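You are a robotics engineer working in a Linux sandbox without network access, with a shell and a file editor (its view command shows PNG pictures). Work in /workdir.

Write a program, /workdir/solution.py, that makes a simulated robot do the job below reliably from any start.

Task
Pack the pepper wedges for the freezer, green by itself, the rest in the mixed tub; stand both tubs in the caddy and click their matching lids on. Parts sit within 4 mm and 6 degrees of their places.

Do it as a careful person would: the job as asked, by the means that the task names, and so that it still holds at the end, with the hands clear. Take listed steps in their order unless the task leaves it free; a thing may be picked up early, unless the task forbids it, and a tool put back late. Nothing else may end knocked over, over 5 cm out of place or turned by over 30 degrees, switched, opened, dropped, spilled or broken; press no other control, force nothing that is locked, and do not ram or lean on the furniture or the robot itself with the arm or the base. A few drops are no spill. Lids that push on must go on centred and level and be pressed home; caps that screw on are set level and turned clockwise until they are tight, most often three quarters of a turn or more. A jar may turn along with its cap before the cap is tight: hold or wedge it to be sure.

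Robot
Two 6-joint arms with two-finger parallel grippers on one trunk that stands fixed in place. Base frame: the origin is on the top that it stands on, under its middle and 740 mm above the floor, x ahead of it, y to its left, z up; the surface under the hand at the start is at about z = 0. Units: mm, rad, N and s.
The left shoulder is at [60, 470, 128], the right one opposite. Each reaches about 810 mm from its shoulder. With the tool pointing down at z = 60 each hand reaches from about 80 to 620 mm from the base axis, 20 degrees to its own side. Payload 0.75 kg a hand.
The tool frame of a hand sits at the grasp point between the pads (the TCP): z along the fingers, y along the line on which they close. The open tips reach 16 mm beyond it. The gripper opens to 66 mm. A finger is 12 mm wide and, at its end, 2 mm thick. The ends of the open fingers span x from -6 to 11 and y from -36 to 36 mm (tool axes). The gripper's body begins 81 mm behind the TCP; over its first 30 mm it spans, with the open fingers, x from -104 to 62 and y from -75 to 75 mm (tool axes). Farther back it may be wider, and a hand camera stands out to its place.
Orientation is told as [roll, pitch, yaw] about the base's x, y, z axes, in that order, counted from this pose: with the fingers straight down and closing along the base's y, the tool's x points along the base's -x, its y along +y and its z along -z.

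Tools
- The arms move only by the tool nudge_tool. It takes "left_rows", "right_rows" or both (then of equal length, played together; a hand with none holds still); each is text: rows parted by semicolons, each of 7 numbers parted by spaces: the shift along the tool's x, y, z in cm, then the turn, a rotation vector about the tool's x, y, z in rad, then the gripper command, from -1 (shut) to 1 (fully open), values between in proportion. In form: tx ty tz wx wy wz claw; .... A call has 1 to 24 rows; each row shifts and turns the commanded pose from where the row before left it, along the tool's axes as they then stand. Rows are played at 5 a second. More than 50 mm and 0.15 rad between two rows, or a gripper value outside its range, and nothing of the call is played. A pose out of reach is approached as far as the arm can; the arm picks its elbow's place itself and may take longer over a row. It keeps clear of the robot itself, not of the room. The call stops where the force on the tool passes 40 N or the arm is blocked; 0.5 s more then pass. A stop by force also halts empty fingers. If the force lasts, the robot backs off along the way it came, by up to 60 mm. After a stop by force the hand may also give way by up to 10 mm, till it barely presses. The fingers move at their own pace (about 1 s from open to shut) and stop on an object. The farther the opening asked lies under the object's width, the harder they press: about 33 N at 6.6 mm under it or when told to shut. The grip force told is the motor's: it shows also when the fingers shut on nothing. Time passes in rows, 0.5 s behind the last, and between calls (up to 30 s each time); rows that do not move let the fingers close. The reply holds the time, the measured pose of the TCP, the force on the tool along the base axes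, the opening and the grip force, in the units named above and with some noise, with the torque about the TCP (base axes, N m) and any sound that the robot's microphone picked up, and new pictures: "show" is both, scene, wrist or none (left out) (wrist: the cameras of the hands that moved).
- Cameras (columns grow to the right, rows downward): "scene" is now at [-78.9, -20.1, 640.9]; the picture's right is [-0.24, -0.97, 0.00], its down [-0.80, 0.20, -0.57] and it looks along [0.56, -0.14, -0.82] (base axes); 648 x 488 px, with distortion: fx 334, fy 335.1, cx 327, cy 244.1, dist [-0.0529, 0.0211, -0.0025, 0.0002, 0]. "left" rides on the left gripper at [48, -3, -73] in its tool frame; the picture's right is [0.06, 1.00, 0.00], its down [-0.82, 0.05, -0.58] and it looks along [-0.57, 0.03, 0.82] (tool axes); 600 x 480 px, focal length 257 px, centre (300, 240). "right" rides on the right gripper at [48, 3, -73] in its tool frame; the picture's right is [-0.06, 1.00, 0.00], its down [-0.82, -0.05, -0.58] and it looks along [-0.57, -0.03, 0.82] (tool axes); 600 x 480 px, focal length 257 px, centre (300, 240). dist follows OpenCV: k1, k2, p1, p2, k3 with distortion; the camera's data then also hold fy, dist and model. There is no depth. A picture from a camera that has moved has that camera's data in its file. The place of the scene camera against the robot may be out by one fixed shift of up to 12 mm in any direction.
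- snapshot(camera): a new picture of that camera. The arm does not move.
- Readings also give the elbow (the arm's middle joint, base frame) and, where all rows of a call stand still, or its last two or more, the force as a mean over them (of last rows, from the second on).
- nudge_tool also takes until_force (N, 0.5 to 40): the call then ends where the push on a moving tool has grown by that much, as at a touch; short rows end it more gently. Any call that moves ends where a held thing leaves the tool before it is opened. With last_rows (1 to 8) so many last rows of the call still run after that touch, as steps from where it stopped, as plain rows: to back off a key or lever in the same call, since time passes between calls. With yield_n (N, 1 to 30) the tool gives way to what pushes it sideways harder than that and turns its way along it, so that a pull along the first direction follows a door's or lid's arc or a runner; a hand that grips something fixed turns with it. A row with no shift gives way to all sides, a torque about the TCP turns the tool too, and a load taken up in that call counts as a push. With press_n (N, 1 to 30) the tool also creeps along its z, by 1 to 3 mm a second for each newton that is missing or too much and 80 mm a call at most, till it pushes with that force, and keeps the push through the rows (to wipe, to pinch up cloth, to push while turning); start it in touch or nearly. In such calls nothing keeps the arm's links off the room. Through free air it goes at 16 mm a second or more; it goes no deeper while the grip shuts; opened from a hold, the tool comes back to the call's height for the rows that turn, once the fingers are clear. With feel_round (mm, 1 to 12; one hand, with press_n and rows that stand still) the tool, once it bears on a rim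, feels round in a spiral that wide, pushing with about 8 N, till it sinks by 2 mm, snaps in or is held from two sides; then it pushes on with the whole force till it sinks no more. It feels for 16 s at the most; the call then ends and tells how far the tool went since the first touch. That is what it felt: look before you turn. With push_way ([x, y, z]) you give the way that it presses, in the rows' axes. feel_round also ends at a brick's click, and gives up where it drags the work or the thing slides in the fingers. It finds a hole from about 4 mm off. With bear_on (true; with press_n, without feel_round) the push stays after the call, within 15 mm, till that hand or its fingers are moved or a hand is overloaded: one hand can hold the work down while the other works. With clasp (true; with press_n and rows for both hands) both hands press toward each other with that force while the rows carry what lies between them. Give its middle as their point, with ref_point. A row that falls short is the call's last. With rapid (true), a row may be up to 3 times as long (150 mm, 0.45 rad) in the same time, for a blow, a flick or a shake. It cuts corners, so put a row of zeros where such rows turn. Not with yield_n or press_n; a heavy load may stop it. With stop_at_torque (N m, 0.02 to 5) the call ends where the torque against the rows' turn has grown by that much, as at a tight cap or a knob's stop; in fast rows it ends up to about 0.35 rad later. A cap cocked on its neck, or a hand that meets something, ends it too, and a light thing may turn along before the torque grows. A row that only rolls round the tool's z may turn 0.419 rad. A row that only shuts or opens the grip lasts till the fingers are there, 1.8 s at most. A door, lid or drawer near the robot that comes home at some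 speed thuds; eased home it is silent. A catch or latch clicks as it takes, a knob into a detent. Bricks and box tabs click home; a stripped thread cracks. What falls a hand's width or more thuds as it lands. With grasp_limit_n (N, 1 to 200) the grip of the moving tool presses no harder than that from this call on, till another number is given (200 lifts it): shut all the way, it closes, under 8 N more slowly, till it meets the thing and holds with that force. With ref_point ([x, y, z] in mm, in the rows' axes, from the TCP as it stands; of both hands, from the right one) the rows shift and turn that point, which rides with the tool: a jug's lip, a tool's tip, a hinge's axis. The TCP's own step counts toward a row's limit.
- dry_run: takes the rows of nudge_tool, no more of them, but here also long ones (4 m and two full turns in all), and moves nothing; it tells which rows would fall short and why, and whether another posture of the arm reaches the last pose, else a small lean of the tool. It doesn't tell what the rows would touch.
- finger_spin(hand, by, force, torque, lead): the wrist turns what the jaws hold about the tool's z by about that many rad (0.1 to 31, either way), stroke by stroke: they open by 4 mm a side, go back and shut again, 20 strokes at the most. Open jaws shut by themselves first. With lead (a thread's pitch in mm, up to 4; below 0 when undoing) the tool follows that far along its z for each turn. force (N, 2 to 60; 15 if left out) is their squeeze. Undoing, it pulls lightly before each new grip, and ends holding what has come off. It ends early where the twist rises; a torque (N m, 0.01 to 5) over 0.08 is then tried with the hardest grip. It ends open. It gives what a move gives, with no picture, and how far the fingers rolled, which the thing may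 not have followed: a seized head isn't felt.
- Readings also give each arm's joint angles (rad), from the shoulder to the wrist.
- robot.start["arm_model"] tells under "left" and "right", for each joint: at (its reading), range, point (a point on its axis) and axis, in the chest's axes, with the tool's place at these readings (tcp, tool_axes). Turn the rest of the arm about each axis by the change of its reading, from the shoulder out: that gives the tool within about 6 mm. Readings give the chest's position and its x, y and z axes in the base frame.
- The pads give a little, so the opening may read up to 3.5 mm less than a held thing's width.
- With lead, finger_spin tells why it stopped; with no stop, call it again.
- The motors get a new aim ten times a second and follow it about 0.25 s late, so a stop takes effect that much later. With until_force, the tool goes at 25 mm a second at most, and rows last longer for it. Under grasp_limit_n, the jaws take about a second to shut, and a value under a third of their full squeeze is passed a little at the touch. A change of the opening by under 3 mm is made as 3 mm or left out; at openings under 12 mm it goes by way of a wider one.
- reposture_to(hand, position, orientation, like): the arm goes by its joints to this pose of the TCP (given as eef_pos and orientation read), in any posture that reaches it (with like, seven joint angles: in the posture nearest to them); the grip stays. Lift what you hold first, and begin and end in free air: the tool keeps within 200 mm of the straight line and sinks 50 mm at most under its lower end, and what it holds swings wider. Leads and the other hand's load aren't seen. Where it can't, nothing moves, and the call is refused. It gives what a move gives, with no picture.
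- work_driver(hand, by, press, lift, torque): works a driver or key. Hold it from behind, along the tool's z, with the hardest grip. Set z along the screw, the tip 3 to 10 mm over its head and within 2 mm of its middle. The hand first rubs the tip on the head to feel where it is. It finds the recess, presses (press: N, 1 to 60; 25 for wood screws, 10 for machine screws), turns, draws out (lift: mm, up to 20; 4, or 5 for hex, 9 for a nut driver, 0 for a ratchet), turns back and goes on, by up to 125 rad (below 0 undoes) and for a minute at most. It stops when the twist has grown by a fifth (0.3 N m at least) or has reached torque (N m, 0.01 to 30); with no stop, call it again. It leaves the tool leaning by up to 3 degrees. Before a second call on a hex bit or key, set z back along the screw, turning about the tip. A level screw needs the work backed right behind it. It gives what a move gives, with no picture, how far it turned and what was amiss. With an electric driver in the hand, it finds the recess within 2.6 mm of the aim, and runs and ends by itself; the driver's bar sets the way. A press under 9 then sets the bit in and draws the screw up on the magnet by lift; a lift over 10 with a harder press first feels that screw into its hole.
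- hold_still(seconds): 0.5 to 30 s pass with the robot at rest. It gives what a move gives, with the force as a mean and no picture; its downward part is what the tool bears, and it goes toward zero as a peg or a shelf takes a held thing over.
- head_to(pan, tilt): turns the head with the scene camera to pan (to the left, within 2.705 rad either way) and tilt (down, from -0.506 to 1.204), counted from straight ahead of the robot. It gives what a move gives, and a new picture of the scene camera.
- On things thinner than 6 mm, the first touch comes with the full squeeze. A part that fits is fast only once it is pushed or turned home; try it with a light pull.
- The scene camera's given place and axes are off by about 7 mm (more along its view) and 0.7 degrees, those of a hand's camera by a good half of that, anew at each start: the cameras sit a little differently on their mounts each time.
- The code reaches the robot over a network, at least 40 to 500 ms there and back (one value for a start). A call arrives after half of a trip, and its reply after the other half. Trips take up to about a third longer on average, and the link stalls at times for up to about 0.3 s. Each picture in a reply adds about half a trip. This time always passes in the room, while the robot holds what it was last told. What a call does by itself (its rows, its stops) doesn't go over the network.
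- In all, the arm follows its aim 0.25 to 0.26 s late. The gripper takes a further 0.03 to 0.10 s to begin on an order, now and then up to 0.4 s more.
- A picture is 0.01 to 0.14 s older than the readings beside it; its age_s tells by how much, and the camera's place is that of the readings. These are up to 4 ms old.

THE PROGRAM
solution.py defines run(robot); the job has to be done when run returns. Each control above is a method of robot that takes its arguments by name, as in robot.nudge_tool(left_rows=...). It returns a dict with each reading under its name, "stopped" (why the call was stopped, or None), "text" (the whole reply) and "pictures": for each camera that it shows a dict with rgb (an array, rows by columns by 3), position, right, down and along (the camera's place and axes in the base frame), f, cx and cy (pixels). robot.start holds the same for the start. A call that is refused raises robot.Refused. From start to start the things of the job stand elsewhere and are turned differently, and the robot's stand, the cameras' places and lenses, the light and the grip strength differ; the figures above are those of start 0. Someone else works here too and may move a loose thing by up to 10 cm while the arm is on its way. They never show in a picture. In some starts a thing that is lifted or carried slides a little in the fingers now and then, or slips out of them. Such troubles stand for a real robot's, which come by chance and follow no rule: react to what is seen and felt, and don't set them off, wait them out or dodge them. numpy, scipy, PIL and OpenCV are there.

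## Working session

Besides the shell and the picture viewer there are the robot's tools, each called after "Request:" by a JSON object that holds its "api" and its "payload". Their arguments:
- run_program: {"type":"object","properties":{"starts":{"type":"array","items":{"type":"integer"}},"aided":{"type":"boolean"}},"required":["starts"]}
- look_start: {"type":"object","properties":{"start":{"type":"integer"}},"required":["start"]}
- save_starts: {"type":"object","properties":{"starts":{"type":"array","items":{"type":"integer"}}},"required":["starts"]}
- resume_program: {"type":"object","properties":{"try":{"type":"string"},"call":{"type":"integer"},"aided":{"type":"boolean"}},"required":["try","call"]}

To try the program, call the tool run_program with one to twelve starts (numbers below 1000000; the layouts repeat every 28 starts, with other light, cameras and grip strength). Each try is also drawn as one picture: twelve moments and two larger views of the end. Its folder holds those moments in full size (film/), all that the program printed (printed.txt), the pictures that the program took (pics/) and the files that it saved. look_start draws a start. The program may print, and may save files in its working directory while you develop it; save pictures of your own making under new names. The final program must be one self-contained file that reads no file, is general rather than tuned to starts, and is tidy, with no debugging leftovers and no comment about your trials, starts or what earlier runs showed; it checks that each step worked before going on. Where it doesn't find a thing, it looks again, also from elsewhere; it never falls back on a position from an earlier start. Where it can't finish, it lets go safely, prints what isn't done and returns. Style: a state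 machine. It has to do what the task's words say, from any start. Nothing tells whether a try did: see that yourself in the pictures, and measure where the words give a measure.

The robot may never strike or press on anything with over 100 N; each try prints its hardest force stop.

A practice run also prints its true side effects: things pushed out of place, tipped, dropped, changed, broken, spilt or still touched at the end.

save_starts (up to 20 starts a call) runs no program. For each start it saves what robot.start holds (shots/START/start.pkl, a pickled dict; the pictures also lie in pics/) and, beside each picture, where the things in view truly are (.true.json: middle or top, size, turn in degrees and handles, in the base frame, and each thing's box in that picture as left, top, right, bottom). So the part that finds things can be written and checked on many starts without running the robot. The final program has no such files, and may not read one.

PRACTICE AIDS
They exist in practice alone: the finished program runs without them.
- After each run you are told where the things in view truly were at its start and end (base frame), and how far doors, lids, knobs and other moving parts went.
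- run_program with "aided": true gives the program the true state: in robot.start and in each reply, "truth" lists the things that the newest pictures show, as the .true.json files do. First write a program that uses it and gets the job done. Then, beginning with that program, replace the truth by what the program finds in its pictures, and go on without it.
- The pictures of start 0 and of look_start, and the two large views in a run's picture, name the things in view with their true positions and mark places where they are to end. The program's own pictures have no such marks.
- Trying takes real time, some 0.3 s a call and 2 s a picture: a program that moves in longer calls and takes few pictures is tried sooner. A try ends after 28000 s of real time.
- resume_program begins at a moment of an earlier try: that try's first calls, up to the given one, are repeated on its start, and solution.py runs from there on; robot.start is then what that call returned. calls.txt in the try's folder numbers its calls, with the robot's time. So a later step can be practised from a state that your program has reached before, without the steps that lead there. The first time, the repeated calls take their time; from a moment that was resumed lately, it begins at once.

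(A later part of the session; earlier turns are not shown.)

```bash
cd /workdir; cat src/00_head.py src/10_view.py
```

```text
"""Packs pepper wedges into two tubs by colour, stands the tubs in their caddy and clicks the lids on."""
import cv2
import numpy as np
from numpy.linalg import norm
from scipy.optimize import least_squares
from scipy.spatial.transform import Rotation

# ----------------------------------------------------------------------------- geometry

UP = np.array([0.0, 0.0, 1.0])


def vec(*parts):
    return np.hstack(parts).astype(float)


def unit(v):
    return v / np.maximum(norm(v, axis=-1, keepdims=True), 1e-9)


def turn(rotvec):
    return cv2.Rodrigues(np.asarray(rotvec, float))[0]


def turn_of(matrix):
    return Rotation.from_matrix(matrix).as_rotvec()


def about_z(angle):
    return turn([0, 0, angle])


def heading(angle):
    return np.array([np.cos(angle), np.sin(angle), 0.0])


def bearing(v):
    return np.arctan2(v[1], v[0])


def wrap(angle, period=2 * np.pi):
    return (angle + period / 2) % period - period / 2


def apart(a, b):
    """Level distance between places."""
    return norm(np.asarray(a)[..., :2] - np.asarray(b)[..., :2], axis=-1)


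def swing(a, b):
    """The shortest rotation that takes direction a to direction b."""
    axis = np.cross(unit(a), unit(b))
    return turn(unit(axis) * np.arctan2(norm(axis), unit(a) @ unit(b)))


class Pose:
    """A place p and axes R (as columns)."""

    def __init__(self, p, R=None):
        self.p = np.array(p, float)
        self.R = np.eye(3) if R is None else np.array(R, float)

    def __mul__(self, other):
        return Pose(self.p + self.R @ other.p, self.R @ other.R)

    def inv(self):
        return Pose(-self.R.T @ self.p, self.R.T)

    def of(self, points):
        return np.asarray(points, float) @ self.R.T + self.p

    def shifted(self, by):
        return Pose(self.p + by, self.R)

    @property
    def yaw(self):
        return bearing(self.R[:, 0])

    @property
    def lean(self):
        return np.arccos(np.clip(abs(self.R[2, 2]), 0, 1))


def standing(xy, z=0.0, yaw=0.0):
    return Pose([xy[0], xy[1], z], about_z(yaw))


# ----------------------------------------------------------------------------- pictures

LIGHT, WARM, TINT = 0, 1, 2


class View:
    """A picture with its camera. Its channels are the logarithms of brightness, of warmth (wood
    against white things) and of tint (red against green), so that shadows do not change a colour."""

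    def __init__(self, picture, camera=None):
        axes = np.array([picture["right"], picture["down"], picture["along"]], float).T
        self.camera = camera or Pose(picture["position"], turn(turn_of(axes)))
        self.focal = vec(picture["f"], picture.get("fy", picture["f"]))
        self.centre = vec(picture["cx"], picture["cy"]) - 0.5
        self.dist = np.array(picture.get("dist", np.zeros(5)), float)
        self.rgb = cv2.GaussianBlur(np.asarray(picture["rgb"], np.float32), (0, 0), 0.7)
        r, g, b = np.moveaxis(np.log(self.rgb + 6), -1, 0)
        self.channels = np.dstack([(r + g + b) / 3, r - b, r - 1.7 * g + 0.7 * b])
        self.clear = np.ones(self.rgb.shape[:2], np.float32)
        self.read = self.tool = None    # of a hand's camera: the hand's pose as read, and corrected

    def project(self, points):
        c = (np.asarray(points, float) - self.camera.p) @ self.camera.R
        x, y = np.moveaxis(np.clip(c[..., :2] / np.maximum(c[..., 2:], 1.0), -2.2, 2.2), -1, 0)
        k1, k2, p1, p2, k3 = self.dist
        r2 = np.minimum(x * x + y * y, 2.5)
        gain = 1 + r2 * (k1 + r2 * (k2 + r2 * k3))
        u = x * gain + 2 * p1 * x * y + p2 * (r2 + 2 * x * x)
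        v = y * gain + 2 * p2 * x * y + p1 * (r2 + 2 * y * y)
        return np.stack([u, v], -1) * self.focal + self.centre

    def rays(self, pixels):
        flat = (np.asarray(pixels, float).reshape(-1, 1, 2) - self.centre) / self.focal
        xy = cv2.undistortPoints(flat, np.eye(3), self.dist)[:, 0]
        return (np.c_[xy, np.ones(len(xy))] @ self.camera.R.T).reshape(np.shape(pixels)[:-1] + (3,))

    def onto(self, pixels, z):
        """Where the pixels' rays meet the level plane at height z."""
        rays = self.rays(pixels)
        return self.camera.p + rays * (z - self.camera.p[2]) / np.minimum(rays[..., 2:], -1e-3)

    @staticmethod
    def sample(image, pixels):
        grid = np.asarray(pixels, np.float32).reshape(-1, np.shape(pixels)[-2], 2)
        got = cv2.remap(image, grid, None, cv2.INTER_LINEAR, borderMode=cv2.BORDER_REPLICATE)
        return got.reshape(np.shape(pixels)[:-1] + image.shape[2:])

    def cover(self, points, margin=0):
        """A mask of the pixels within the outline of the points."""
        mask = np.zeros(self.clear.shape, np.uint8)
        hull = cv2.convexHull(np.round(self.project(points) * 4).astype(np.int32))
        cv2.fillConvexPoly(mask, hull, 1, shift=2)
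        return cv2.dilate(mask, np.ones((2 * margin + 1,) * 2, np.uint8)) > 0

    def hide(self, points, margin=0):
        self.clear[self.cover(points, margin)] = 0

    def shows(self, pixels):
        """Which pixels lie in the picture and are not hidden."""
        size = np.array(self.clear.shape[::-1])
        inside = ((pixels > 1) & (pixels < size - 2)).all(-1)
        return inside & (self.sample(self.clear, pixels) > 0.99)


# ----------------------------------------------------------------------------- fitting outlines

def marks(at, along, out, channel, contrast, stripe=False):
    """Rows that tell where a thing shows an edge: its point, direction and outward side, and by
    about how much a channel rises outward. A stripe stands out from at - out to at + out."""
    rows = np.zeros((len(at), 12))
    rows[:, :3], rows[:, 3:6], rows[:, 6:9] = at, along, out
    rows[:, 9:] = channel, contrast, stripe
    return rows


def circle(count):
    angle = (np.arange(count) + 0.5) * 2 * np.pi / count
    radial = np.c_[np.cos(angle), np.sin(angle), np.zeros(count)]
    return radial, np.cross(UP, radial)


def responses(view, pose, rows, reach):
    """How well each mark matches the picture at each half-pixel shift across it."""
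    at, out = pose.of(rows[:, :3]), rows[:, 6:9] @ pose.R.T
    pixels = view.project(at)
    along = unit(view.project(at + 0.5 * rows[:, 3:6] @ pose.R.T) - pixels)
    across = np.c_[along[:, 1], -along[:, 0]]
    width = ((view.project(at + out) - pixels) * across).sum(1)
    across *= np.where(width < 0, -1, 1)[:, None]
    shifts = np.arange(-reach, reach + 0.01, 0.5)
    index = np.arange(len(rows)), slice(None), rows[:, 9].astype(int)

    def level(offset):
        line = pixels[:, None] + (shifts + offset[:, None])[..., None] * across[:, None]
        return sum(view.sample(view.channels, line + k * along[:, None])[index] for k in (-1.5, 0, 1.5)) / 3

    stripe = rows[:, 11] > 0
    edge = np.where(stripe, np.maximum(np.abs(width), 1.0), 0)
    rise = level(edge + 1.1) - level(edge - 1.1)
    if stripe.any():
        fall = level(-edge - 1.1) - level(-edge + 1.1)
        both = -(rise + fall) / 2 / rows[:, 10:11]
        weaker = np.minimum(-rise / rows[:, 10:11], -fall / rows[:, 10:11])
        match = np.where(stripe[:, None], (both + weaker) / 2, rise / rows[:, 10:11])
    else:
        match = rise / rows[:, 10:11]
    room = (edge + 3)[:, None] * across
    shown = view.shows(pixels - room) & view.shows(pixels + room)
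    return pixels, across, shifts, match, shown


def find_edges(view, pose, rows, reach):
    """The picture's nearest good edge for each mark: its pixel, its normal and a weight."""
    pixels, across, shifts, match, shown = responses(view, pose, rows, reach)
    peak = np.zeros_like(match, bool)
    peak[:, 1:-1] = (match[:, 1:-1] >= match[:, :-2]) & (match[:, 1:-1] > match[:, 2:])
    merit = np.where(peak, np.tanh(0.7 * match) * (1 - 0.4 * (shifts / reach) ** 2), -1)
    best = np.clip(merit.argmax(1), 1, len(shifts) - 2)
    i = np.arange(len(rows))
    a, b, c = match[i, best - 1], match[i, best], match[i, best + 1]
    shift = shifts[best] + 0.5 * np.clip((c - a) / np.maximum(4 * b - 2 * a - 2 * c, 1e-6), -0.5, 0.5)
    weight = np.where(shown & peak[i, best] & (b > 0.3), np.minimum(b, 1), 0)
    return pixels + shift[:, None] * across, across, weight, shown


class Fit:
    """A thing's pose as found in a picture, the share of its marks in view, the share of those that
    matched, and the standard errors of its place and of its turn."""

    def __init__(self, pose, shown, matched, errors):
        self.pose, self.shown, self.matched, self.errors = pose, shown, matched, errors

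    @property
    def merit(self):
        return self.matched * np.sqrt(self.shown)


def fit_outline(view, shape, guess, slack, reaches=(8, 6, 4, 3, 2, 2)):
    """Moves a shape from the guess till its marks lie on the picture's edges. slack holds how far the
    guess may be out along x, y, z (mm) and about them (rad). shape(eye) gives the marks seen from eye."""
    state, slack = np.zeros(6), np.maximum(np.array(slack, float), 1e-5)

    def posed(s):
        return Pose(guess.p + s[:3], turn(s[3:]) @ guess.R)

    steps = np.diag([0.1, 0.1, 0.1, 1e-3, 1e-3, 1e-3])
    for reach in reaches:
        rows = shape(posed(state).inv().of(view.camera.p))
        edges, across, weight, shown = find_edges(view, posed(state), rows, reach)

        def misses(s):
            return ((view.project(posed(s).of(rows[:, :3])) - edges) * across).sum(1)

        miss = misses(state)
        slope = np.array([(misses(state + step) - miss) / step.max() for step in steps]).T
        change = np.zeros(6)
        for scale in (0.5, 0.35, 0.25, 0.25):
            trust = weight / (1 + ((miss + slope @ change) / (scale * reach)) ** 2) ** 2
            normal = slope.T @ (slope * trust[:, None]) + np.diag(slack ** -2.0)
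            change = -np.linalg.solve(normal, slope.T @ (trust * miss) + state / slack ** 2)
        state = state + change
    matched = (weight * (np.abs(miss + slope @ change) < 1.0)).sum() / max(shown.sum(), 1)
    return Fit(posed(state), shown.mean(), matched, np.sqrt(np.diag(np.linalg.inv(normal))))
```

```bash
cd /workdir; cat src/20_arm.py
```

```text
# ----------------------------------------------------------------------------- arms

DOWN = np.diag([-1.0, 1.0, -1.0])
TIP = 16.0          # from the TCP to the fingertips
PAD = 3.0           # the pads' middle along the tool's x
FULL_OPENING = 66.0
WRIST = 200.0       # from the TCP back to the wrist
SPAN = 585.0        # from the shoulder to the wrist, with the elbow still a little bent
NEAREST = 140.0     # from the base joint's axis to the wrist
INWARD_LIMIT = 1.31     # how far the base joint turns toward the trunk
# By how much friction makes each joint trail and its load makes it sag: rad, and rad for each mm of reach.
DEAD_BAND, DEAD_BAND_RISE = vec(3.5, 8.0, 8.5, 3.5, 5.0, 4.5) / 1e3, vec(0, 28, 0, 0, 0, 0) / 1e6
SAG_RISE = vec(0, -45, 0, 0, 0, 0) / 1e6


class Setback(Exception):
    """A step did not work."""


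def hand_axes(yaw, lean=(0, 0, 0)):
    """Fingers down and leaned by a rotation vector; then turned till the hand's camera looks along yaw."""
    return about_z(yaw) @ turn(lean) @ DOWN


def yaw_and_lean(axes):
    lean = swing(-UP, axes[:, 2])
    yaw = bearing((lean.T @ axes @ DOWN)[:, 0])
    return yaw, about_z(-yaw) @ turn_of(lean)


def finger_edges(opening, side):
    """A finger's two tip corners, and the ways from them along its outer and inner edge."""
    y = side * (opening / 2 + 0.2)
    return vec(8.2, y, TIP), vec(-2.1, y, TIP), vec(0.19, side * 0.47, -1), vec(-0.345, side * 0.09, -1)


def finger_marks(opening):
    rows, end, flank = [], np.linspace(0.2, 0.8, 6)[:, None], np.linspace(3, 22, 10)[:, None]
    for side in (-1, 1):
        a, b, outer, inner = finger_edges(opening, side)
        rows += [marks(a + (b - a) * end, b - a, [0, -side, 0], LIGHT, 0.6),
                 marks(a + outer * flank, outer, [1, 0, 0.5], LIGHT, 0.6),
                 marks(b + inner * flank, inner, [0, -side, 0], LIGHT, 0.6)]
    return np.vstack(rows)


class Link:
    """The robot and its latest readings."""

    def __init__(self, robot):
        self.robot, self.now = robot, robot.start

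    def call(self, name, **arguments):
        reply = getattr(self.robot, name)(**arguments)
        if "left_eef_pos" in reply:
            self.now = reply
        return reply


class Arm:
    """One arm with its gripper and camera. Its poses are corrected for the tilt and the height by
    which the readings are seen to be out, and its moves lead each joint by that joint's dead band."""

    def __init__(self, link, side):
        self.link, self.side = link, side
        start, self.used = link.now, [0, 1, 3, 4, 5, 6]
        model, chest = start["arm_model"][side], vec(start["chest position"])
        self.zero = vec(model["at"])[self.used]
        self.points = np.array(model["point"])[self.used] + chest
        self.axes = unit(np.array(model["axis"])[self.used])
        self.rest = Pose(model["tcp"] + chest, turn(turn_of(np.array(model["tool_axes"]).T)))
        self.shoulder = self.points[1]
        self.slack, self.claw, self.sightings = np.zeros(6), 1.0, []
        self.given_mount = self.read_pose.inv() * View(start["pictures"][side]).camera
        self.mount, self.mount_merit = self.given_mount, 0.0
        self.calibrate(start["pictures"][side])

    def reading(self, name):
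        return self.link.now[f"{self.side}_{name}"]

    @property
    def read_pose(self):
        return Pose(self.reading("eef_pos"), Rotation.from_euler("xyz", self.reading("orientation")).as_matrix() @ DOWN)

    @property
    def pose(self):
        return self.corrected(self.read_pose)

    @property
    def opening(self):
        return self.reading("gripper_width")

    def corrected(self, pose, way=1):
        """The true pose for one that is read; with way -1 the other way round."""
        if not self.sightings:
            return pose
        table = np.array(self.sightings)
        weights = table[:, 2] / (apart(table, pose.p) ** 2 + 80 ** 2) ** 2
        *tilt, rise = way * weights @ table[:, 3:] / weights.sum()
        return Pose(pose.p + rise * UP, turn(about_z(self.outward(pose.p)) @ tilt) @ pose.R)

    def forward(self, joints):
        """The tool's pose at these joint angles, and its Jacobian."""
        chain, axes, points = Pose([0, 0, 0]), [], []
        for axis, point, angle in zip(self.axes, self.points, joints - self.zero):
            axes.append(chain.R @ axis)
            points.append(chain.of(point))
            spin = turn(axis * angle)
            chain = chain * Pose(point - spin @ point, spin)
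        pose = chain * self.rest
        return pose, np.vstack([np.cross(axes, pose.p - np.array(points)).T, np.array(axes).T])

    def inverse(self, goal, joints):
        for _ in range(30):
            pose, jacobian = self.forward(joints)
            miss = vec(goal.p - pose.p, turn_of(goal.R @ pose.R.T))
            if np.abs(miss).max() < 1e-4:
                break
            step = np.linalg.lstsq(jacobian, miss, rcond=None)[0]
            joints = joints + step / max(1, np.abs(step).max() / 0.2)
        return joints

    def joints(self):
        return self.inverse(self.read_pose, vec(self.reading("joint angles"))[self.used])

    def outward(self, p):
        return bearing(p - self.shoulder)

    def twist(self, pose):
        """About how far the last joint is from the middle of its range."""
        return wrap(yaw_and_lean(pose.R)[0] - self.outward(pose.p - WRIST * pose.R[:, 2]))

    def overtwisted(self, pose):
        """Close to the arm's own base the hand has less room to turn."""
        return abs(self.twist(pose)) > (1.7 if apart(pose.of([0, 0, -WRIST]), self.shoulder) < 240 else 2.8)

    def excess(self, pose, margin=0.0):
        """The level shift by which the wrist lies outside the room that it can get to, less a margin."""
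        wrist = self.corrected(pose, -1).of([0, 0, -WRIST]) - self.shoulder
        inward = -np.sign(self.shoulder[1])
        fence = heading(inward * (INWARD_LIMIT + np.pi / 2))
        allowed = (wrist - max(wrist @ fence + margin / 3, 0) * fence) * [1, 1, 0]
        farthest = np.sqrt(max((SPAN - margin) ** 2 - wrist[2] ** 2, 0))
        return wrist * [1, 1, 0] - unit(allowed) * np.clip(norm(allowed), NEAREST, farthest)

    def within_reach(self, pose, margin=20.0):
        """The pose, leaned about its TCP as far as the arm needs to get there."""
        for _ in range(12):
            excess = self.excess(pose, margin)
            if norm(excess) < 0.05 or pose.lean > 0.9:
                break
            pose = Pose(pose.p, swing(pose.R[:, 2], WRIST * pose.R[:, 2] + excess) @ pose.R)
        return pose

    def strain(self, pose):
        """A cost for how awkward a pose is for the arm."""
        return 0.12 * self.twist(pose) ** 2 + 50 * self.overtwisted(pose) + (norm(self.excess(pose, 20)) / 9) ** 2

    def detour(self, pose):
        """A cost for turning the hand from where it is to a pose."""
        return min(abs(self.twist(pose) - self.twist(self.pose)) + norm(yaw_and_lean(pose.R)[1] - yaw_and_lean(self.pose.R)[1]), 0.3) / 0.5

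    def between(self, begin, end, shares):
        """Poses at these shares of a straight line, the last joint keeping within its range."""
        (yaw, lean), (last_yaw, last_lean) = yaw_and_lean(begin.R), yaw_and_lean(end.R)
        untwist = self.twist(end) - self.twist(begin)
        sweep = wrap(last_yaw - yaw - untwist) + untwist
        return [Pose(begin.p + (end.p - begin.p) * s, hand_axes(yaw + sweep * s, lean + (last_lean - lean) * s)) for s in shares]

    def line(self, begin, end, pace):
        """One pose for each row from begin to end, setting off and arriving gently."""
        angle = 2 * norm(turn_of(begin.R.T @ self.between(begin, end, [0.5])[0].R))
        count = int(np.ceil(max(norm(end.p - begin.p) / pace, angle / 0.12, 1)))
        shares = np.r_[0.3, np.arange(1, count), count - 0.3, count] / count if count > 1 else [1.0]
        return [self.within_reach(pose, -2) for pose in self.between(begin, end, shares)]

    def play(self, rows, **options):
        for first in range(0, len(rows), 24):
            text = "; ".join(" ".join(f"{v:.4f}" for v in vec(row, self.claw)) for row in rows[first:first + 24])
            reply = self.link.call("nudge_tool", **{f"{self.side}_rows": text}, **options)
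            if reply["stopped"]:
                break
        return reply

    def lag(self, pose, slack):
        """By how much the joints trail their command at a pose. slack, from -1 to 1, is each one's place in its dead band."""
        reach = apart(pose.of([0, 0, -WRIST / 2]), self.shoulder)
        return slack * (DEAD_BAND + DEAD_BAND_RISE * reach) + SAG_RISE * reach

    def follow(self, goals, pace=40.0):
        """One pass along straight lines through the goals, at pace mm a row."""
        joints, slack, rows, path = self.joints(), self.slack, [], [self.pose]
        for goal in goals:
            if goal is goals[-1] or norm(goal.p - path[-1].p) > 4 or norm(goal.R - path[-1].R) > 0.1:
                path += self.line(path[-1], goal, pace)
        told = self.forward(joints + self.lag(path[0], slack))[0]
        for pose in path[1:]:
            ahead = self.inverse(self.corrected(pose, -1), joints)
            slack = slack + np.minimum(np.abs(ahead - joints) / 0.003, 1) * (np.sign(ahead - joints) - slack)
            joints, step = ahead, told.inv() * self.forward(ahead + self.lag(pose, slack))[0]
            told, spin = told * step, turn_of(step.R)
            parts = int(np.ceil(max(norm(step.p) / 49, norm(spin) / 0.148, 1e-6)))
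            rows += [vec(turn(-spin * k / parts) @ step.p / 10, spin) / parts for k in range(parts)]
        reply = self.play(rows + [np.zeros(6)] * (2 if len(rows) < 3 else 1))
        if reply["stopped"]:
            self.slack = np.zeros(6)
            raise Setback(f"the {self.side} hand {reply['stopped']}")
        self.slack = np.clip(slack + (joints - self.joints()) / (self.lag(path[-1], 1) - self.lag(path[-1], 0)), -1, 1)

    def miss(self, goal):
        """How far the tool is from a goal, a degree counting as 1.5 mm."""
        return max(norm(self.pose.p - goal.p), 86 * norm(turn_of(self.pose.R @ goal.R.T)))

    def settle(self, goal, within, pace=40.0):
        for _ in range(4):
            if self.miss(goal) > within:
                self.follow([goal], pace)
        if self.miss(goal) > within + 8:
            raise Setback(f"the {self.side} hand does not get to its place")

    def lower(self, goal):
        """Comes down on a goal in steps, so that no joint has to turn back, centring as it goes."""
        for height in (14, 9, 5, 2, 0, 0, 0):
            if height < 2 or self.pose.p[2] > goal.p[2] + height + 2:
                self.follow([goal.shifted(height * UP)], 8)
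            if self.pose.p[2] < goal.p[2] + 3 and apart(self.pose.p, goal.p) < 0.8:
                break

    def relax(self):
        """Takes the push off what the hand bears on."""
        self.press(1, 1)
        self.slack = np.zeros(6)

    def rise(self, by, pace=20.0):
        self.follow([self.pose.shifted(by * UP)], pace)

    def spread(self, opening):
        """Sets the opening that the fingers take during the next move."""
        self.claw = 2 * min(opening, FULL_OPENING) / FULL_OPENING - 1

    def grip(self, opening, limit=None):
        self.spread(opening)
        self.play([np.zeros(6)] * 2, **({"grasp_limit_n": limit} if limit else {}))
        return self.opening

    def press(self, force, seconds):
        """Creeps straight down till it pushes with this force. Tells whether something clicked."""
        reply = self.play([np.zeros(6)] * int(5 * seconds), press_n=force, push_way=[float(v) for v in -self.pose.R[2]])
        return any(word in str(reply.get("heard")) for word in ("snap", "click"))

    def calibrate(self, picture):
        """Finds from the fingers in a picture how the camera truly sits on the hand."""
        if self.mount_merit > 0.9:
            return
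        view, rows = View(picture, self.given_mount), finger_marks(self.opening)
        for x, y in ((0, 0), (-5, -4), (-5, 4), (5, -4), (5, 4), (0, 7), (0, -7)):
            fit = fit_outline(view, lambda eye: rows, Pose([x, y, 0]), [4, 4, 4, 0.005, 0.005, 0.005], (12, 8, 5, 3, 2))
            if fit.merit > max(self.mount_merit, 0.6):
                self.mount, self.mount_merit = fit.pose.inv() * self.given_mount, fit.merit

    def look(self):
        """A picture of the hand's camera with the fingers masked."""
        picture = self.link.call("snapshot", camera=self.side)["pictures"][self.side]
        if self.opening > 30:
            self.calibrate(picture)
        view = View(picture)
        view.read = view.camera * self.given_mount.inv()
        self.place(view)
        for side in (-1, 1):
            a, b, outer, inner = finger_edges(self.opening, side)
            view.hide(view.tool.of([a, b, a + 60 * outer, b + 60 * inner, b + 90 * inner, a + 60 * outer - [80, 0, 0]]), 4)
        return view

    def place(self, view):
        view.tool = self.corrected(view.read)
        view.camera = view.tool * self.mount

    def level(self, view, fit, z=0.0):
        """Learns from a thing that stands level at height z how the readings are out here.
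        Corrects the view by that, and gives the thing's pose in it."""
        from_tool = view.tool.inv() * fit.pose
        seen = view.read * from_tool
        upright = swing(seen.R[:, 2], UP)
        rise = z - (view.read.p + upright @ (seen.p - view.read.p))[2]
        trust = 1 / (fit.errors[3:5] @ fit.errors[3:5] + 0.005 ** 2)
        self.sightings.append(vec(view.read.p[:2], trust, about_z(-self.outward(view.read.p)) @ turn_of(upright), rise))
        self.place(view)
        return view.tool * from_tool
```

```bash
cd /workdir; cat src/30_things.py src/40_wedges.py
```

```text
# ----------------------------------------------------------------------------- caddy, tubs, lids, board, leaflets

GREEN, MIXED = "green", "mixed"
TINT_SIGN = {GREEN: -1, MIXED: 1}
WELL_OFFSET, WELL_FLOOR, RING_INSIDE, RING_OUTSIDE, RING_HEIGHT = 57.0, 4.0, 47.3, 50.7, 22.0
CADDY_SIZE, BOARD_SIZE, BOARD_HEIGHT = (226.0, 112.0), (240.0, 160.0), 10.0
TUB_FOOT, TUB_RIM, TUB_HEIGHT, BAND_HEIGHT = 42.5, 49.0, 54.0, 42.5
LID_RADIUS, LID_SKIRT, LID_HEIGHT, HANDLE_SIZE = 53.0, 10.0, 26.0, (44.0, 13.0)
LEAFLET_WIDTH, LEAFLET_HEIGHT, LEAFLET_SLOPE = 420.0, 265.0, 0.51
TABLE = np.array([[10.0, -660.0], [700.0, 560.0]])      # the part of the top that is searched


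def tub_radius(z):
    return TUB_FOOT + (TUB_RIM - TUB_FOOT) * z / TUB_HEIGHT


def slab_outline(size, corner):
    """Points and outward normals round a rectangle with rounded corners."""
    points, normals = [], []
    for quarter in range(4):
        a, b = np.roll(size, quarter) / 2
        along = np.linspace(corner - b, b - corner, int(b / 3))
        bends = np.array([heading(angle) for angle in (0.3, 0.8, 1.3)])
        spin = about_z(quarter * np.pi / 2).T
        points += [np.c_[np.full_like(along, a), along, 0 * along] @ spin, (vec(a - corner, b - corner, 0) + corner * bends) @ spin]
        normals += [np.tile(spin[0], (len(along), 1)), bends @ spin]
    return np.vstack(points), np.vstack(normals)


def slab_marks(eye, outline, height):
    points, normals = outline
    averted = ((eye - points) * normals).sum(1) < 0
    return marks(points + height * averted[:, None] * UP, np.cross(UP, normals), normals, WARM, 0.2)


CADDY_OUTLINE, BOARD_OUTLINE = slab_outline(CADDY_SIZE, 29), slab_outline(BOARD_SIZE, 12)


def board_shape(eye):
    return slab_marks(eye, BOARD_OUTLINE, BOARD_HEIGHT)


def caddy_shape(eye):
    radial, tangent = circle(60)
    plate = slab_marks(eye, CADDY_OUTLINE, WELL_FLOOR)
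    past_rings = eye + (plate[:, :3] - eye) * (1 - RING_HEIGHT / eye[2])
    rows = [plate[apart(np.abs(past_rings), [WELL_OFFSET, 0]) > RING_OUTSIDE + 3]]
    for side in (-1, 1):
        top = vec(side * WELL_OFFSET, 0, RING_HEIGHT)
        far = (unit(eye - top - RING_INSIDE * radial) * radial).sum(1) < -0.3
        rows += [marks(top + RING_OUTSIDE * radial, tangent, radial, LIGHT, -0.12),
                 marks(top + RING_INSIDE * radial, tangent, radial, LIGHT, 0.12),
                 marks(top + RING_INSIDE * radial + (WELL_FLOOR - RING_HEIGHT) * UP, tangent, radial, LIGHT, -0.1)[far]]
    return np.vstack(rows)


def tub_shape(colour):
    radial, tangent = circle(72)
    rise = radial * (TUB_RIM - TUB_FOOT) / TUB_HEIGHT + UP
    band = radial * tub_radius(BAND_HEIGHT) + BAND_HEIGHT * UP

    def shape(eye):
        facing = (unit(eye - band) * unit(np.cross(tangent, rise))).sum(1)
        return np.vstack([
            marks(band, tangent, 3.5 * rise, TINT, 0.08 * TINT_SIGN[colour], True)[np.abs(facing) > 0.12],
            marks(radial * TUB_RIM + TUB_HEIGHT * UP, tangent, radial, WARM, 0.06)[facing < -0.1],
            marks(radial * TUB_FOOT, tangent, radial, WARM, 0.06)[facing > 0.1],
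            marks(radial * 40 + 2 * UP, tangent, radial, WARM, 0.06)[facing < -0.15]])
    return shape


def lid_shape(colour):
    radial, tangent = circle(72)
    channel, contrast = (TINT, 0.3) if colour == GREEN else (WARM, -0.3)

    def shape(eye):
        averted = ((eye - radial * LID_RADIUS) * radial).sum(1) < 0
        return marks(radial * LID_RADIUS + LID_SKIRT * averted[:, None] * UP, tangent, radial, channel, contrast)
    return shape


LEAFLET_RISE = vec(LEAFLET_SLOPE, 0, 1)
LEAFLET_CORNERS = np.array([LEAFLET_RISE * z + [0, side * LEAFLET_WIDTH / 2, 0] for z in (0, LEAFLET_HEIGHT) for side in (-1, 1)])


def leaflet_shape(eye):
    """A leaflet's origin is the middle of its foot, and it leans back along its x."""
    across = np.linspace(-0.48, 0.48, 40)[:, None] * [0, LEAFLET_WIDTH, 0]
    rows = [marks(across, [0, 1, 0], [-1, 0, 0], WARM, 0.15),
            marks(across[::2] + LEAFLET_HEIGHT * LEAFLET_RISE, [0, 1, 0], LEAFLET_RISE, LIGHT, -0.15)]
    for side in (-1, 1):
        edge = np.linspace(100, 255, 14)[:, None] * LEAFLET_RISE + [0, side * LEAFLET_WIDTH / 2, 0]
        rows.append(marks(edge, LEAFLET_RISE, [0, side, 0], LIGHT, -0.15))
    return np.vstack(rows)


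class Plan:
    """A picture laid out on a level plane, to be searched with patterns."""

    def __init__(self, view, z, bounds=TABLE, step=3.0):
        self.view, self.step = view, step
        x, y = np.meshgrid(*[np.arange(low, high, step) for low, high in np.transpose(bounds)], indexing="ij")
        self.points = np.dstack([x, y, np.full_like(x, z)])
        pixels = view.project(self.points)
        self.channels = view.sample(view.channels, pixels)
        ahead = (self.points - view.camera.p) @ view.camera.R[:, 2] > 20
        self.known = view.shows(pixels) & ahead & (view.sample(view.rgb, pixels).max(-1) > 24)

    def best_places(self, feature, pattern, radius, yaws=(0,), count=3):
        """The poses at which a pattern, given as weights over x and y, answers most to a feature."""
        offsets = np.arange(-(radius // self.step), radius // self.step + 1) * self.step
        x, y = np.meshgrid(offsets, offsets, indexing="ij")
        feature = np.where(self.known, feature, 0).astype(np.float32)
        answers = []
        for yaw in yaws:
            weights = pattern(x * np.cos(yaw) + y * np.sin(yaw), y * np.cos(yaw) - x * np.sin(yaw)).astype(np.float32)
            answers.append(cv2.filter2D(feature, -1, weights / np.abs(weights).sum(), borderType=cv2.BORDER_CONSTANT))
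        score, which, places = np.max(answers, 0), np.argmax(answers, 0), []
        for _ in range(count):
            cell = np.unravel_index(score.argmax(), score.shape)
            if score[cell] > 0:
                places.append(standing(self.points[cell], 0, yaws[which[cell]]))
            score[apart(self.points, self.points[cell]) < 0.6 * radius] = 0
        return places

    @property
    def whiteness(self):
        warmth = self.channels[..., WARM]
        return np.where((warmth > -0.15) & (vividness(self.channels) < 0.5), np.clip((0.45 - warmth) / 0.2, -1, 1), -0.5)


def vividness(channels):
    """How far a colour is from those of wood and of white things."""
    return np.hypot(np.maximum(channels[..., WARM] - 0.85, 0), channels[..., TINT])


def greenness(channels):
    return -channels[..., TINT] - 0.7 * channels[..., WARM]


def slab_pattern(size, border=15):
    def pattern(x, y):
        out = np.maximum(np.abs(x) - size[0] / 2, np.abs(y) - size[1] / 2)
        return np.where(out < 0, np.where(out > -border, 1, 0.15), -1.0 * (out < border))
    return pattern


def best_fit(view, shape, guesses, least):
    """The best of the fits that begin at the guesses, if it is good enough. A hand's camera may be
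    tilted, so there the thing's height and tilt are free."""
    close = view.tool is not None
    slack = [20, 20, 8, 0.04, 0.04, 0.1] if close else [15, 15, 4, 0.01, 0.01, 0.1]
    reaches = (14, 10, 8, 6, 4, 3, 2, 2) if close else (5, 4, 3, 2, 2)
    fits = [fit_outline(view, shape, guess, slack, reaches) for guess in guesses]
    return max([fit for fit in fits if fit.merit > least and fit.pose.lean < 0.2], key=lambda fit: fit.merit, default=None)


def slab_guesses(view, size):
    plan = Plan(view, 6, step=5)
    return plan.best_places(plan.whiteness, slab_pattern(size), 160, np.arange(0, np.pi, 0.1), 4)


def find_leaflets(view):
    def pattern(x, y):
        beside = np.abs(y) - LEAFLET_WIDTH / 2
        return np.where((x > 0) & (beside < 0), 1.0 * (x < 25), -1.0 * ((np.abs(x) < 25) & (beside < 25)))

    plan, found = Plan(view, 0, [[330, -700], [720, 900]], 5), []
    for guess in plan.best_places(plan.whiteness, pattern, 240, np.arange(-0.6, 0.61, 0.05), 5):
        fit = best_fit(view, leaflet_shape, [guess * Pose([0, y, 0]) for y in (-60, -40, -20, 0, 20, 40, 60)], 0.45)
        if fit and all(apart(fit.pose.p, other.p) > 300 for other in found):
            found.append(fit.pose)
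    return found


def tub_guesses(view, colour, z):
    def pattern(x, y):
        off = (np.hypot(x, y) - tub_radius(BAND_HEIGHT)) / 4
        return (1 - off ** 2) * np.exp(-off ** 2 / 2)

    plan = Plan(view, z + BAND_HEIGHT)
    plan.known &= ~cv2.dilate((vividness(plan.channels) > 0.7).astype(np.uint8), np.ones((3, 3))).astype(bool)
    tint = plan.channels[..., TINT] - np.median(plan.channels[..., TINT][plan.known])
    return plan.best_places(np.clip(tint * TINT_SIGN[colour], -0.15, 0.15), pattern, 63, count=4)


def lid_colour(channels, colour):
    green = greenness(channels) > 0.1
    return (vividness(channels) > 0.4) & (green if colour == GREEN else ~green)


def lid_guesses(view, colour, z):
    def pattern(x, y):
        return np.where(np.hypot(x, y) < LID_RADIUS, 1, -1.0 * (np.hypot(x, y) < LID_RADIUS + 15))

    plan = Plan(view, z + LID_SKIRT * 0.7)
    return plan.best_places(lid_colour(plan.channels, colour), pattern, 70, count=2)


def handle_yaw(view, lid):
    """The direction of a lid's handle, from the shading along its edges."""
    along = np.linspace(-0.42, 0.42, 12)[:, None] * [HANDLE_SIZE[0], 0, 0]
    yaws, scores = np.radians(np.arange(0, 180, 3)), []
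    for yaw in yaws:
        pose = Pose(lid.p, lid.R @ about_z(yaw - lid.yaw))
        near = np.sign(pose.inv().of(view.camera.p)[1])
        rows = np.vstack([marks(along + [0, side * HANDLE_SIZE[1] / 2, z], [1, 0, 0], [0, side, 0], LIGHT, 0.1)
                          for side, z in ((-1, LID_HEIGHT), (1, LID_HEIGHT), (near, LID_SKIRT))])
        match = np.tanh(responses(view, pose, rows, 3)[3] / 2).reshape(3, len(along), -1)
        scores.append(np.abs(match.mean(1)).max(1).sum())
    return yaws[np.argmax(np.convolve(np.tile(scores, 3), [1, 2, 3, 2, 1], "same")[len(yaws):-len(yaws)])]

# ----------------------------------------------------------------------------- wedges

def wedge_skin():
    """Points on a wedge's skin. Its x runs from foot to foot, its y along it, and its z to its crown."""
    arc, sections = np.linspace(-1.45, 1.45, 11), [-12.3, 0, 8, 12.3]
    return np.vstack([np.c_[np.interp(y, sections, [15.4, 16.5, 15.6, 11.6]) * np.sin(arc), np.full_like(arc, y),
                            np.interp(y, sections, [13.0, 14.3, 14.5, 14.0]) * np.cos(arc) - 7.5]
                      for y in (-12.3, -6, 0, 4, 8, 12.3)])


def wedge_postures():
    """Ways to lie, each with a cost for how unusual it is: on its feet, on end, on its back, or leaning."""
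    ways = [(0, 0, 0.0), (90, 0, 0.05), (-90, 0, 0.05), (180, 0, 0.3)]
    ways += [(tip, 0, 0.2) for tip in (-75, -60, -45, -30, -15, 15, 30, 45, 60, 75)]
    ways += [(0, roll, 0.15) for roll in (-20, -10, 10, 20)]
    ways += [(tip, roll, 0.3) for tip in (-50, -20, 20, 50) for roll in (-20, 20)]
    yaws = [about_z(yaw) for yaw in np.radians(np.arange(0, 360, 5))]
    axes = [yaw @ Rotation.from_euler("xy", [tip, roll], degrees=True).as_matrix() for tip, roll, _ in ways for yaw in yaws]
    return np.array(axes), np.repeat([cost for _, _, cost in ways], len(yaws))


WEDGE_SKIN = wedge_skin()
POSTURE_AXES, POSTURE_COSTS = wedge_postures()


class Wedge:
    """A patch of pepper in a picture: its pixels, its colour and about where it lies."""

    def __init__(self, view, pixels, z):
        self.pixels, self.p = pixels, view.onto(pixels.mean(0), z)
        channels = view.channels[pixels[:, 1], pixels[:, 0]]
        self.colour = GREEN if np.percentile(greenness(channels), 80) > -0.08 else MIXED
        self.vividness = np.percentile(vividness(channels), 80)
        self.sight = Pose(view.camera.p, swing(UP, self.p - view.camera.p))
        self.distance = norm(self.p - view.camera.p)
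        rays = view.rays(cv2.convexHull(pixels)[:, 0]) @ self.sight.R
        self.outline = (self.distance * rays[:, :2] / rays[:, 2:]).astype(np.float32)
        self.across = 2 * cv2.minEnclosingCircle(self.outline)[1]
        self.area = cv2.contourArea(self.outline)
        self.whole = view.shows(pixels[:, None] + [[-2, -2], [-2, 2], [2, -2], [2, 2]]).mean() > 0.995
        self.pose, self.misfit = None, np.inf

    def fit(self, floor):
        """Finds the pose, resting at the floor's height, whose outline is most like the patch's."""
        directions = circle(32)[0][:, :2]
        seen = (self.outline @ directions.T).max(0) + self.distance / 150 * (0.35 if self.colour == GREEN else -0.45)
        corners = WEDGE_SKIN @ POSTURE_AXES.transpose(0, 2, 1) @ self.sight.R
        drawn = ((corners[..., :2] / (1 + corners[..., 2:] / self.distance)) @ directions.T).max(1)
        shifts = (seen - drawn) @ directions / (len(directions) / 2)
        rest = seen - drawn - shifts @ directions.T
        growth = np.clip((rest * drawn).sum(1) / (drawn * drawn).sum(1), -0.15, 0.15)
        misfit = np.sqrt(np.mean((rest - growth[:, None] * drawn) ** 2, 1))
        best = np.argmin(misfit + POSTURE_COSTS + 20 * growth ** 2)
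        axes, ray = POSTURE_AXES[best], self.sight.R @ vec(shifts[best], self.distance)
        height = floor - (WEDGE_SKIN @ axes[2]).min() + 1
        self.p = self.sight.p + ray * (height - self.sight.p[2]) / ray[2]
        self.pose, self.misfit = Pose(self.p, axes), misfit[best]


def find_wedges(view, z=12.0):
    """The patches of a wedge's size and colour. Patches of several wedges that touch are split."""
    vivid = (vividness(view.channels) > 0.33 + 5 / (view.rgb.max(-1) + 1)) & (view.clear > 0)
    vivid = cv2.morphologyEx(cv2.medianBlur(vivid.astype(np.uint8), 3), cv2.MORPH_CLOSE, np.ones((3, 3)))
    _, labels, boxes, _ = cv2.connectedComponentsWithStats(vivid)
    found = []
    for label in np.flatnonzero(boxes[1:, cv2.CC_STAT_AREA] >= 12) + 1:
        pixels = np.argwhere(labels == label)[:, ::-1].astype(np.int32)
        parts = [Wedge(view, pixels, z)]
        if parts[0].across > 92:
            continue
        channels = view.channels[pixels[:, 1], pixels[:, 0]]
        green, strong = greenness(channels) > -0.08, vividness(channels) > 0.9
        if parts[0].across > 53 and parts[0].area > 700 or min((green & strong).mean(), (~green & strong).mean()) > 0.12:
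            features = np.c_[pixels, green * np.ptp(pixels, axis=0).max() / 2].astype(np.float32)
            groups = 2 if parts[0].area < 2000 else 3
            which = cv2.kmeans(features, groups, None, (cv2.TERM_CRITERIA_MAX_ITER, 20, 0), 3, cv2.KMEANS_PP_CENTERS)[1][:, 0]
            parts = [Wedge(view, pixels[which == k], z) for k in range(groups)]
        found += [part for part in parts if part.area > 100 and part.vividness > 0.6
                  and (TABLE[0] < part.p[:2]).all() and (part.p[:2] < TABLE[1]).all()]
    return found


def contents(view, tub):
    """The places, on a 3 mm grid, where a tub's floor is covered with pepper."""
    plan = Plan(view, tub.pose.p[2] + 10, tub.pose.p[:2] + [[-40], [40]])
    return plan.points[plan.known & (vividness(plan.channels) > 0.6) & (apart(plan.points, tub.pose.p) < TUB_FOOT - 2)]
```

```bash
cd /workdir; cat src/50_table.py src/60_grasps.py
```

```text
# ----------------------------------------------------------------------------- the table

COLOURS = GREEN, MIXED
TRUNK_RADIUS = 65.0
ARM_FOOT = (105.0, 30.0), (72.0, 200.0)     # radius and height of its plate and of its column
LID_SEAT = 48.0                             # from a tub's bottom to that of its lid, clicked on
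LOWEST_TRAVEL = 75


def hand_points(opening):
    """Points on the outside of a hand, in its own axes."""
    fingers = [[x + spread * k, side * (opening / 2 + 2 + 0.47 * k), TIP - k]
               for x, spread in ((8, 0.19), (-2, -0.345)) for side in (-1, 1) for k in (0, 16, 32, 50, 70)]
    body = [[x, y, z] for x in np.linspace(-104, 62, 5) for y in np.linspace(-75, 75, 5) for z in (-81, -130)]
    return np.array(fingers + body + [[70, 0, -58]], float)


def drum_gap(points, centre, radius, top):
    side, above = apart(points, centre) - radius, points[..., 2] - top
    return np.hypot(np.maximum(side, 0), np.maximum(above, 0)) + np.minimum(np.maximum(side, above), 0)


def leaflet_gap(points):
    x, y, z = np.moveaxis(points, -1, 0)
    return np.max([(LEAFLET_SLOPE * z - x) / norm(LEAFLET_RISE), np.abs(y) - LEAFLET_WIDTH / 2, z - LEAFLET_HEIGHT, x - 200], 0)


class Thing:
    """A thing that is found by its outline. Its drums (x, radius, top) enclose what stands up from it,
    z is the height at which it should stand, and pose is where it was last seen."""

    def __init__(self, name, shape, guesses, least, drums, colour=None):
        self.name, self.shape, self.guesses, self.least, self.drums, self.colour = name, shape, guesses, least, drums, colour
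        self.pose, self.z = None, 0.0

    def refit(self, view):
        """Its fit near where it was last seen."""
        return self.pose and best_fit(view, self.shape, [self.pose], self.least)

    def find(self, view):
        """Its fit anywhere in the picture."""
        guesses = [guess.shifted(self.z * UP) for guess in self.guesses(view, self.z)]
        return best_fit(view, self.shape, guesses + [self.pose] * bool(self.pose), self.least)

    def note(self, view, fit):
        """Takes its place from a fit, trusting its known height more than the fit's."""
        self.pose = standing(view.onto(view.project(fit.pose.p), self.z), self.z, fit.pose.yaw)

    @property
    def hull(self):
        """Points round it, in its own axes."""
        return np.vstack([circle(12)[0] * radius + [x, 0, z] for x, radius, top in self.drums for z in (0, top)])


class Table:
    """Where the things on the top were last seen."""

    def __init__(self, shoulders):
        self.posts = [(vec(0, 0), TRUNK_RADIUS, 700.0)] + [(p, radius, top) for p in shoulders for radius, top in ARM_FOOT]
        self.board = Thing("board", board_shape, lambda view, z: slab_guesses(view, BOARD_SIZE), 0.5, [])
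        self.caddy = Thing("caddy", caddy_shape, lambda view, z: slab_guesses(view, CADDY_SIZE), 0.3,
                           [(x, RING_OUTSIDE + 1, RING_HEIGHT) for x in (-WELL_OFFSET, WELL_OFFSET)])
        self.tubs = {colour: Thing(f"{colour} tub", tub_shape(colour), lambda view, z, c=colour: tub_guesses(view, c, z), 0.4,
                                   [(0, TUB_RIM + 1, TUB_HEIGHT)], colour) for colour in COLOURS}
        self.lids = {colour: Thing(f"{colour} tub's lid", lid_shape(colour), lambda view, z, c=colour: lid_guesses(view, c, z), 0.5,
                                   [(0, LID_RADIUS + 1, LID_SKIRT), (0, HANDLE_SIZE[0] / 2, LID_HEIGHT)], colour) for colour in COLOURS}
        self.vessels = [*self.tubs.values(), *self.lids.values()]
        self.things = [self.board, self.caddy] + self.vessels
        self.leaflets, self.wedges = [], []

    def hide_leaflets(self, view):
        for leaflet in self.leaflets:
            corners = leaflet.of(LEAFLET_CORNERS)
            face = [corners[0] + a * (corners[1] - corners[0]) + b * (corners[2] - corners[0])
                    for a in np.linspace(0, 1, 15) for b in np.linspace(0.04, 1, 10)]
            ahead = [p for p in face if unit(p - view.camera.p) @ view.camera.R[:, 2] > 0.42]
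            if len(ahead) > 2:
                view.hide(ahead, 1)

    def loose_wedges(self, view):
        """The wedges in a picture that lie outside the tubs."""
        vessels = [thing for thing in self.vessels if thing.pose]
        if view.tool is None:
            for thing in vessels:
                view.hide(thing.pose.of(thing.hull), 1)
        return [wedge for wedge in find_wedges(view) if all(apart(wedge.p, thing.pose.p) > 45 for thing in vessels)
                and all(leaflet_gap(leaflet.inv().of(wedge.p)) > -10 for leaflet in self.leaflets)]

    def lies_on_top(self, view, wedge):
        """Whether a patch has wood, the board or the caddy round it, as a printed picture has not."""
        ring = wedge.p * [1, 1, 0] + 36 * circle(24)[0]
        channels = view.sample(view.channels, view.project(ring))
        return ((channels[:, WARM] > 0.45) & (vividness(channels) < 0.3) | (self.floor(ring) > 0)).mean() > 0.3

    def floor(self, points, margin=0.0):
        """The height of the board, the caddy's plate or the top under the points."""
        height = np.zeros(np.shape(points)[:-1])
        for thing, size, top in ((self.caddy, CADDY_SIZE, WELL_FLOOR), (self.board, BOARD_SIZE, BOARD_HEIGHT)):
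            if thing.pose:
                height = np.where((np.abs(thing.pose.inv().of(points)[..., :2]) < np.divide(size, 2) + margin).all(-1), top, height)
        return height

    def room(self, points, skip=()):
        """How far each point is from the nearest thing that stands up from the top."""
        drums = self.posts + [(wedge.p, 16, wedge.p[2] + 10) for wedge in self.wedges if wedge not in skip]
        drums += [(thing.pose.of([x, 0, 0]), radius, thing.pose.p[2] + top)
                  for thing in self.things if thing.pose and thing not in skip for x, radius, top in thing.drums]
        return np.min([drum_gap(points, *drum) for drum in drums] + [leaflet_gap(L.inv().of(points)) - 8 for L in self.leaflets], 0)

    def crowding(self, points, wanted, skip=()):
        """A cost for having less room round the points than is wanted."""
        return (2.5 * max(1 - self.room(points, skip).min() / wanted, 0)) ** 2

    def free_spots(self, radius, skip=()):
        """Places with a flat floor and nothing standing within the radius."""
        grid = np.array([[x, y, 0.0] for x in range(120, 480, 10) for y in range(-480, 220, 10)])
        grid[:, 2] = self.floor(grid)
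        flat = self.floor(grid, 0.7 * radius) == self.floor(grid, -0.7 * radius)
        return grid[flat & (grid[:, 2] != WELL_FLOOR) & (self.room(grid * [1, 1, 0], skip) > radius)]

    def well(self, colour):
        """The floor of the well for a tub: the green one's is on the left, or the one that the other has left free."""
        wells = [self.caddy.pose.of([x, 0, WELL_FLOOR]) for x in (-WELL_OFFSET, WELL_OFFSET)]
        for tub in self.tubs.values():
            if tub.z:
                return (min if tub.colour == colour else max)(wells, key=lambda well: apart(well, tub.pose.p))
        return (max if colour == GREEN else min)(wells, key=lambda well: well[1] + 0.2 * well[0])

    def route(self, arm, goal, points, skip=(), shun=None):
        """Poses that lead up, over and down to the goal, by the shortest way that leaves room round
        the points of the hand and its load, and does not pass over the shunned place."""
        begin, plans = arm.pose, []
        inward = -np.sign(arm.shoulder[1])
        stops = [arm.shoulder + r * heading(inward * angle) for r in (250, 340, 430) for angle in (0, 0.3, 0.6, 0.85, 1.1)]
        for height in range(LOWEST_TRAVEL, 200, 15):
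            first, last = (pose.shifted(max(height - pose.p[2], 0) * UP) for pose in (begin, goal))
            if apart(begin.p, goal.p) < 30 and height == LOWEST_TRAVEL:
                plans.append([begin, goal])
            plans.append([first, last])
            plans += [[first] + [Pose(vec(stop[:2], height), about_z(arm.outward(stop) - arm.outward(pose.p)) @ pose.R)
                                 for pose in (begin, goal)] + [last] for stop in stops]

        def length(plan):
            corners = np.array([pose.p for pose in [begin] + plan + [goal]])
            return norm(np.diff(corners, axis=0) * [1, 1, 2], axis=1).sum() + 20 * len(plan)

        def spare(plan):
            path = plan[:1] + [pose for a, b in zip(plan, plan[1:]) for pose in arm.line(a, b, 25)]
            room = self.room(np.array([pose.of(points) for pose in path]), skip).min(1)
            if shun is not None:
                room = np.minimum(room, [max(apart(pose.p, shun) - TUB_RIM, 8) for pose in path])
            room -= 30 * np.array([arm.overtwisted(pose) for pose in path])
            ends = [self.room(pose.shifted(150 * UP - pose.p * UP).of(points), skip).min() for pose in (begin, goal)]
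            return room.min() - min(18, min(ends) - 3)

        best, most = None, -np.inf
        for plan in sorted(plans, key=length):
            margin = spare(plan)
            if margin > most:
                best, most = plan, margin
            if most >= 0:
                break
        return best + [goal] if best[-1].p[2] > goal.p[2] else best


# ----------------------------------------------------------------------------- choosing poses

WEDGE_GRIPS = (1, 3.0, 0.0), (0, -3.5, 0.9), (2, 1.0, 2.5)      # the wedge's axis to close along, the pads' place on its z, a cost
PITCHES = 0.0, -0.14, 0.14, -0.28, 0.28, -0.42, 0.42
TURNS = np.radians(np.arange(0, 360, 15))


def cheapest(options):
    """The option with the least cost, which each holds in its first place."""
    return min(options, key=lambda option: option[0])


def viewpoint(arm, table, place, height, points, skip=()):
    """A pose above a place, from which the hand's camera shows it."""
    options = []
    for twist in np.arange(-2.7, 2.71, 0.3):
        for back in (0, 25, 50):
            p = vec(place[:2], height) + back * unit(vec(300, arm.shoulder[1] / 2, 0) - place * [1, 1, 0])
            pose = arm.within_reach(Pose(p, hand_axes(arm.outward(place) + twist)))
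            options.append((arm.strain(pose) + table.crowding(pose.of(points), 30, skip) + back / 15, pose))
    return cheapest(options)[1]


def lean_needed(arm, place):
    return arm.within_reach(Pose(vec(place[:2], 45), hand_axes(arm.outward(place)))).lean


def tips_on_floor(table, pose, widths, above):
    """The pose, moved along the fingers till at these widths their lowest tip is so far above its floor."""
    tips = pose.of([[x, side * width / 2, TIP] for x in (-2, 8) for side in (-1, 1) for width in widths])
    return pose * Pose([0, 0, (table.floor(tips, 4) + above - tips[:, 2]).max() / pose.R[2, 2]])


def wedge_grasp(arm, table, wedge):
    """The best pose to take a wedge from, and the opening for it."""
    skin, options = wedge.pose.of(WEDGE_SKIN), []
    for axis, offset, cost in WEDGE_GRIPS:
        way = wedge.pose.R[:, axis]
        if abs(way[2]) > 0.65:
            continue
        across = unit(way * [1, 1, 0])
        middle, extent = wedge.pose.of([0, 0, offset]), skin @ across
        middle += across * ((extent.min() + extent.max()) / 2 - middle @ across)
        for flip in (-1, 1):
            upright = Pose(vec(middle[:2], 45), hand_axes(bearing(across) + flip * np.pi / 2))
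            pose = arm.within_reach(upright)
            pose = pose.shifted(vec(middle[:2], wedge.p[2]) - pose.of([PAD, 0, TIP - 6]))
            for spare in (18, 10):
                width = np.ptp(extent)
                grasp = tips_on_floor(table, pose, (width, width + spare + 4), 3)
                bite = skin[:, 2].max() - grasp.of([[PAD, -width / 2, TIP], [PAD, width / 2, TIP]])[:, 2].max()
                total = cost + 6 * way[2] ** 2 + (18 - spare) / 10 + (max(11 - bite, 0) / (3 if axis else 2)) ** 2
                total += arm.strain(grasp) + arm.detour(grasp) + table.crowding(grasp.of(hand_points(width + spare)), 9, [wedge])
                options.append((total, grasp, width + spare))
    return cheapest(options)[1:]


def release_in_tub(arm, tub, covered, opening):
    """A pose with the fingers low in a tub, clear of its wall and away from the wedges already in it."""
    options, points = [], hand_points(opening)
    for x in range(-24, 25, 6):
        for y in range(-12, 13, 6):
            pose = Pose(tub.pose.p + (TIP + 23) * UP + arm.pose.R @ [x, y, 0] * [1, 1, 0], arm.pose.R)
            inside = tub.pose.inv().of(pose.of(points))
            inside = inside[inside[:, 2] < TUB_HEIGHT + 6]
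            room = (tub_radius(inside[:, 2]) - apart(inside, vec(0, 0))).min()
            beneath = (apart(covered, pose.of([PAD, 0, TIP])) < 19).sum()
            options.append((max(11 - room, 0) + beneath / 15 - abs(x) / 30, pose))
    return cheapest(options)[1]


def tub_hold(flip, pitch):
    """The hand's pose in a tub's axes, with the wall between the pads."""
    taper = np.arctan2(TUB_RIM - TUB_FOOT, TUB_HEIGHT)
    axes = turn([0, taper, 0]) @ hand_axes(flip * np.pi / 2, [0, pitch, 0])
    return Pose(vec(tub_radius(45) - 1, 0, 45) - axes @ [PAD, 0, 6], axes)


def lid_hold(pitch):
    """The hand's pose in a lid's axes, with the handle between the pads."""
    axes = hand_axes(0, [0, pitch, 0])
    return Pose(vec(0, 0, LID_SKIRT + 9 + 5 * abs(pitch)) - axes @ [PAD, 0, TIP - 6], axes)


def turned_options(arm, table, place, hold, opening, skip, turns=TURNS):
    """(cost, pose) for the hand that holds a round thing at a place, turned each way."""
    poses = [standing(place, place[2], yaw) * hold for yaw in turns]
    return [(arm.strain(pose) + table.crowding(pose.of(hand_points(opening)), 16, skip), pose) for pose in poses]


def turns_from(arm, held):
    """The yaws round the circle, beginning with the one that a held thing has now."""
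    return (arm.pose * held).yaw + TURNS


def easiest(arm, options):
    """The pose of the cheapest option, the turn from where the hand is counted in."""
    return cheapest([(cost + arm.detour(pose), pose) for cost, pose in options])[1]
```

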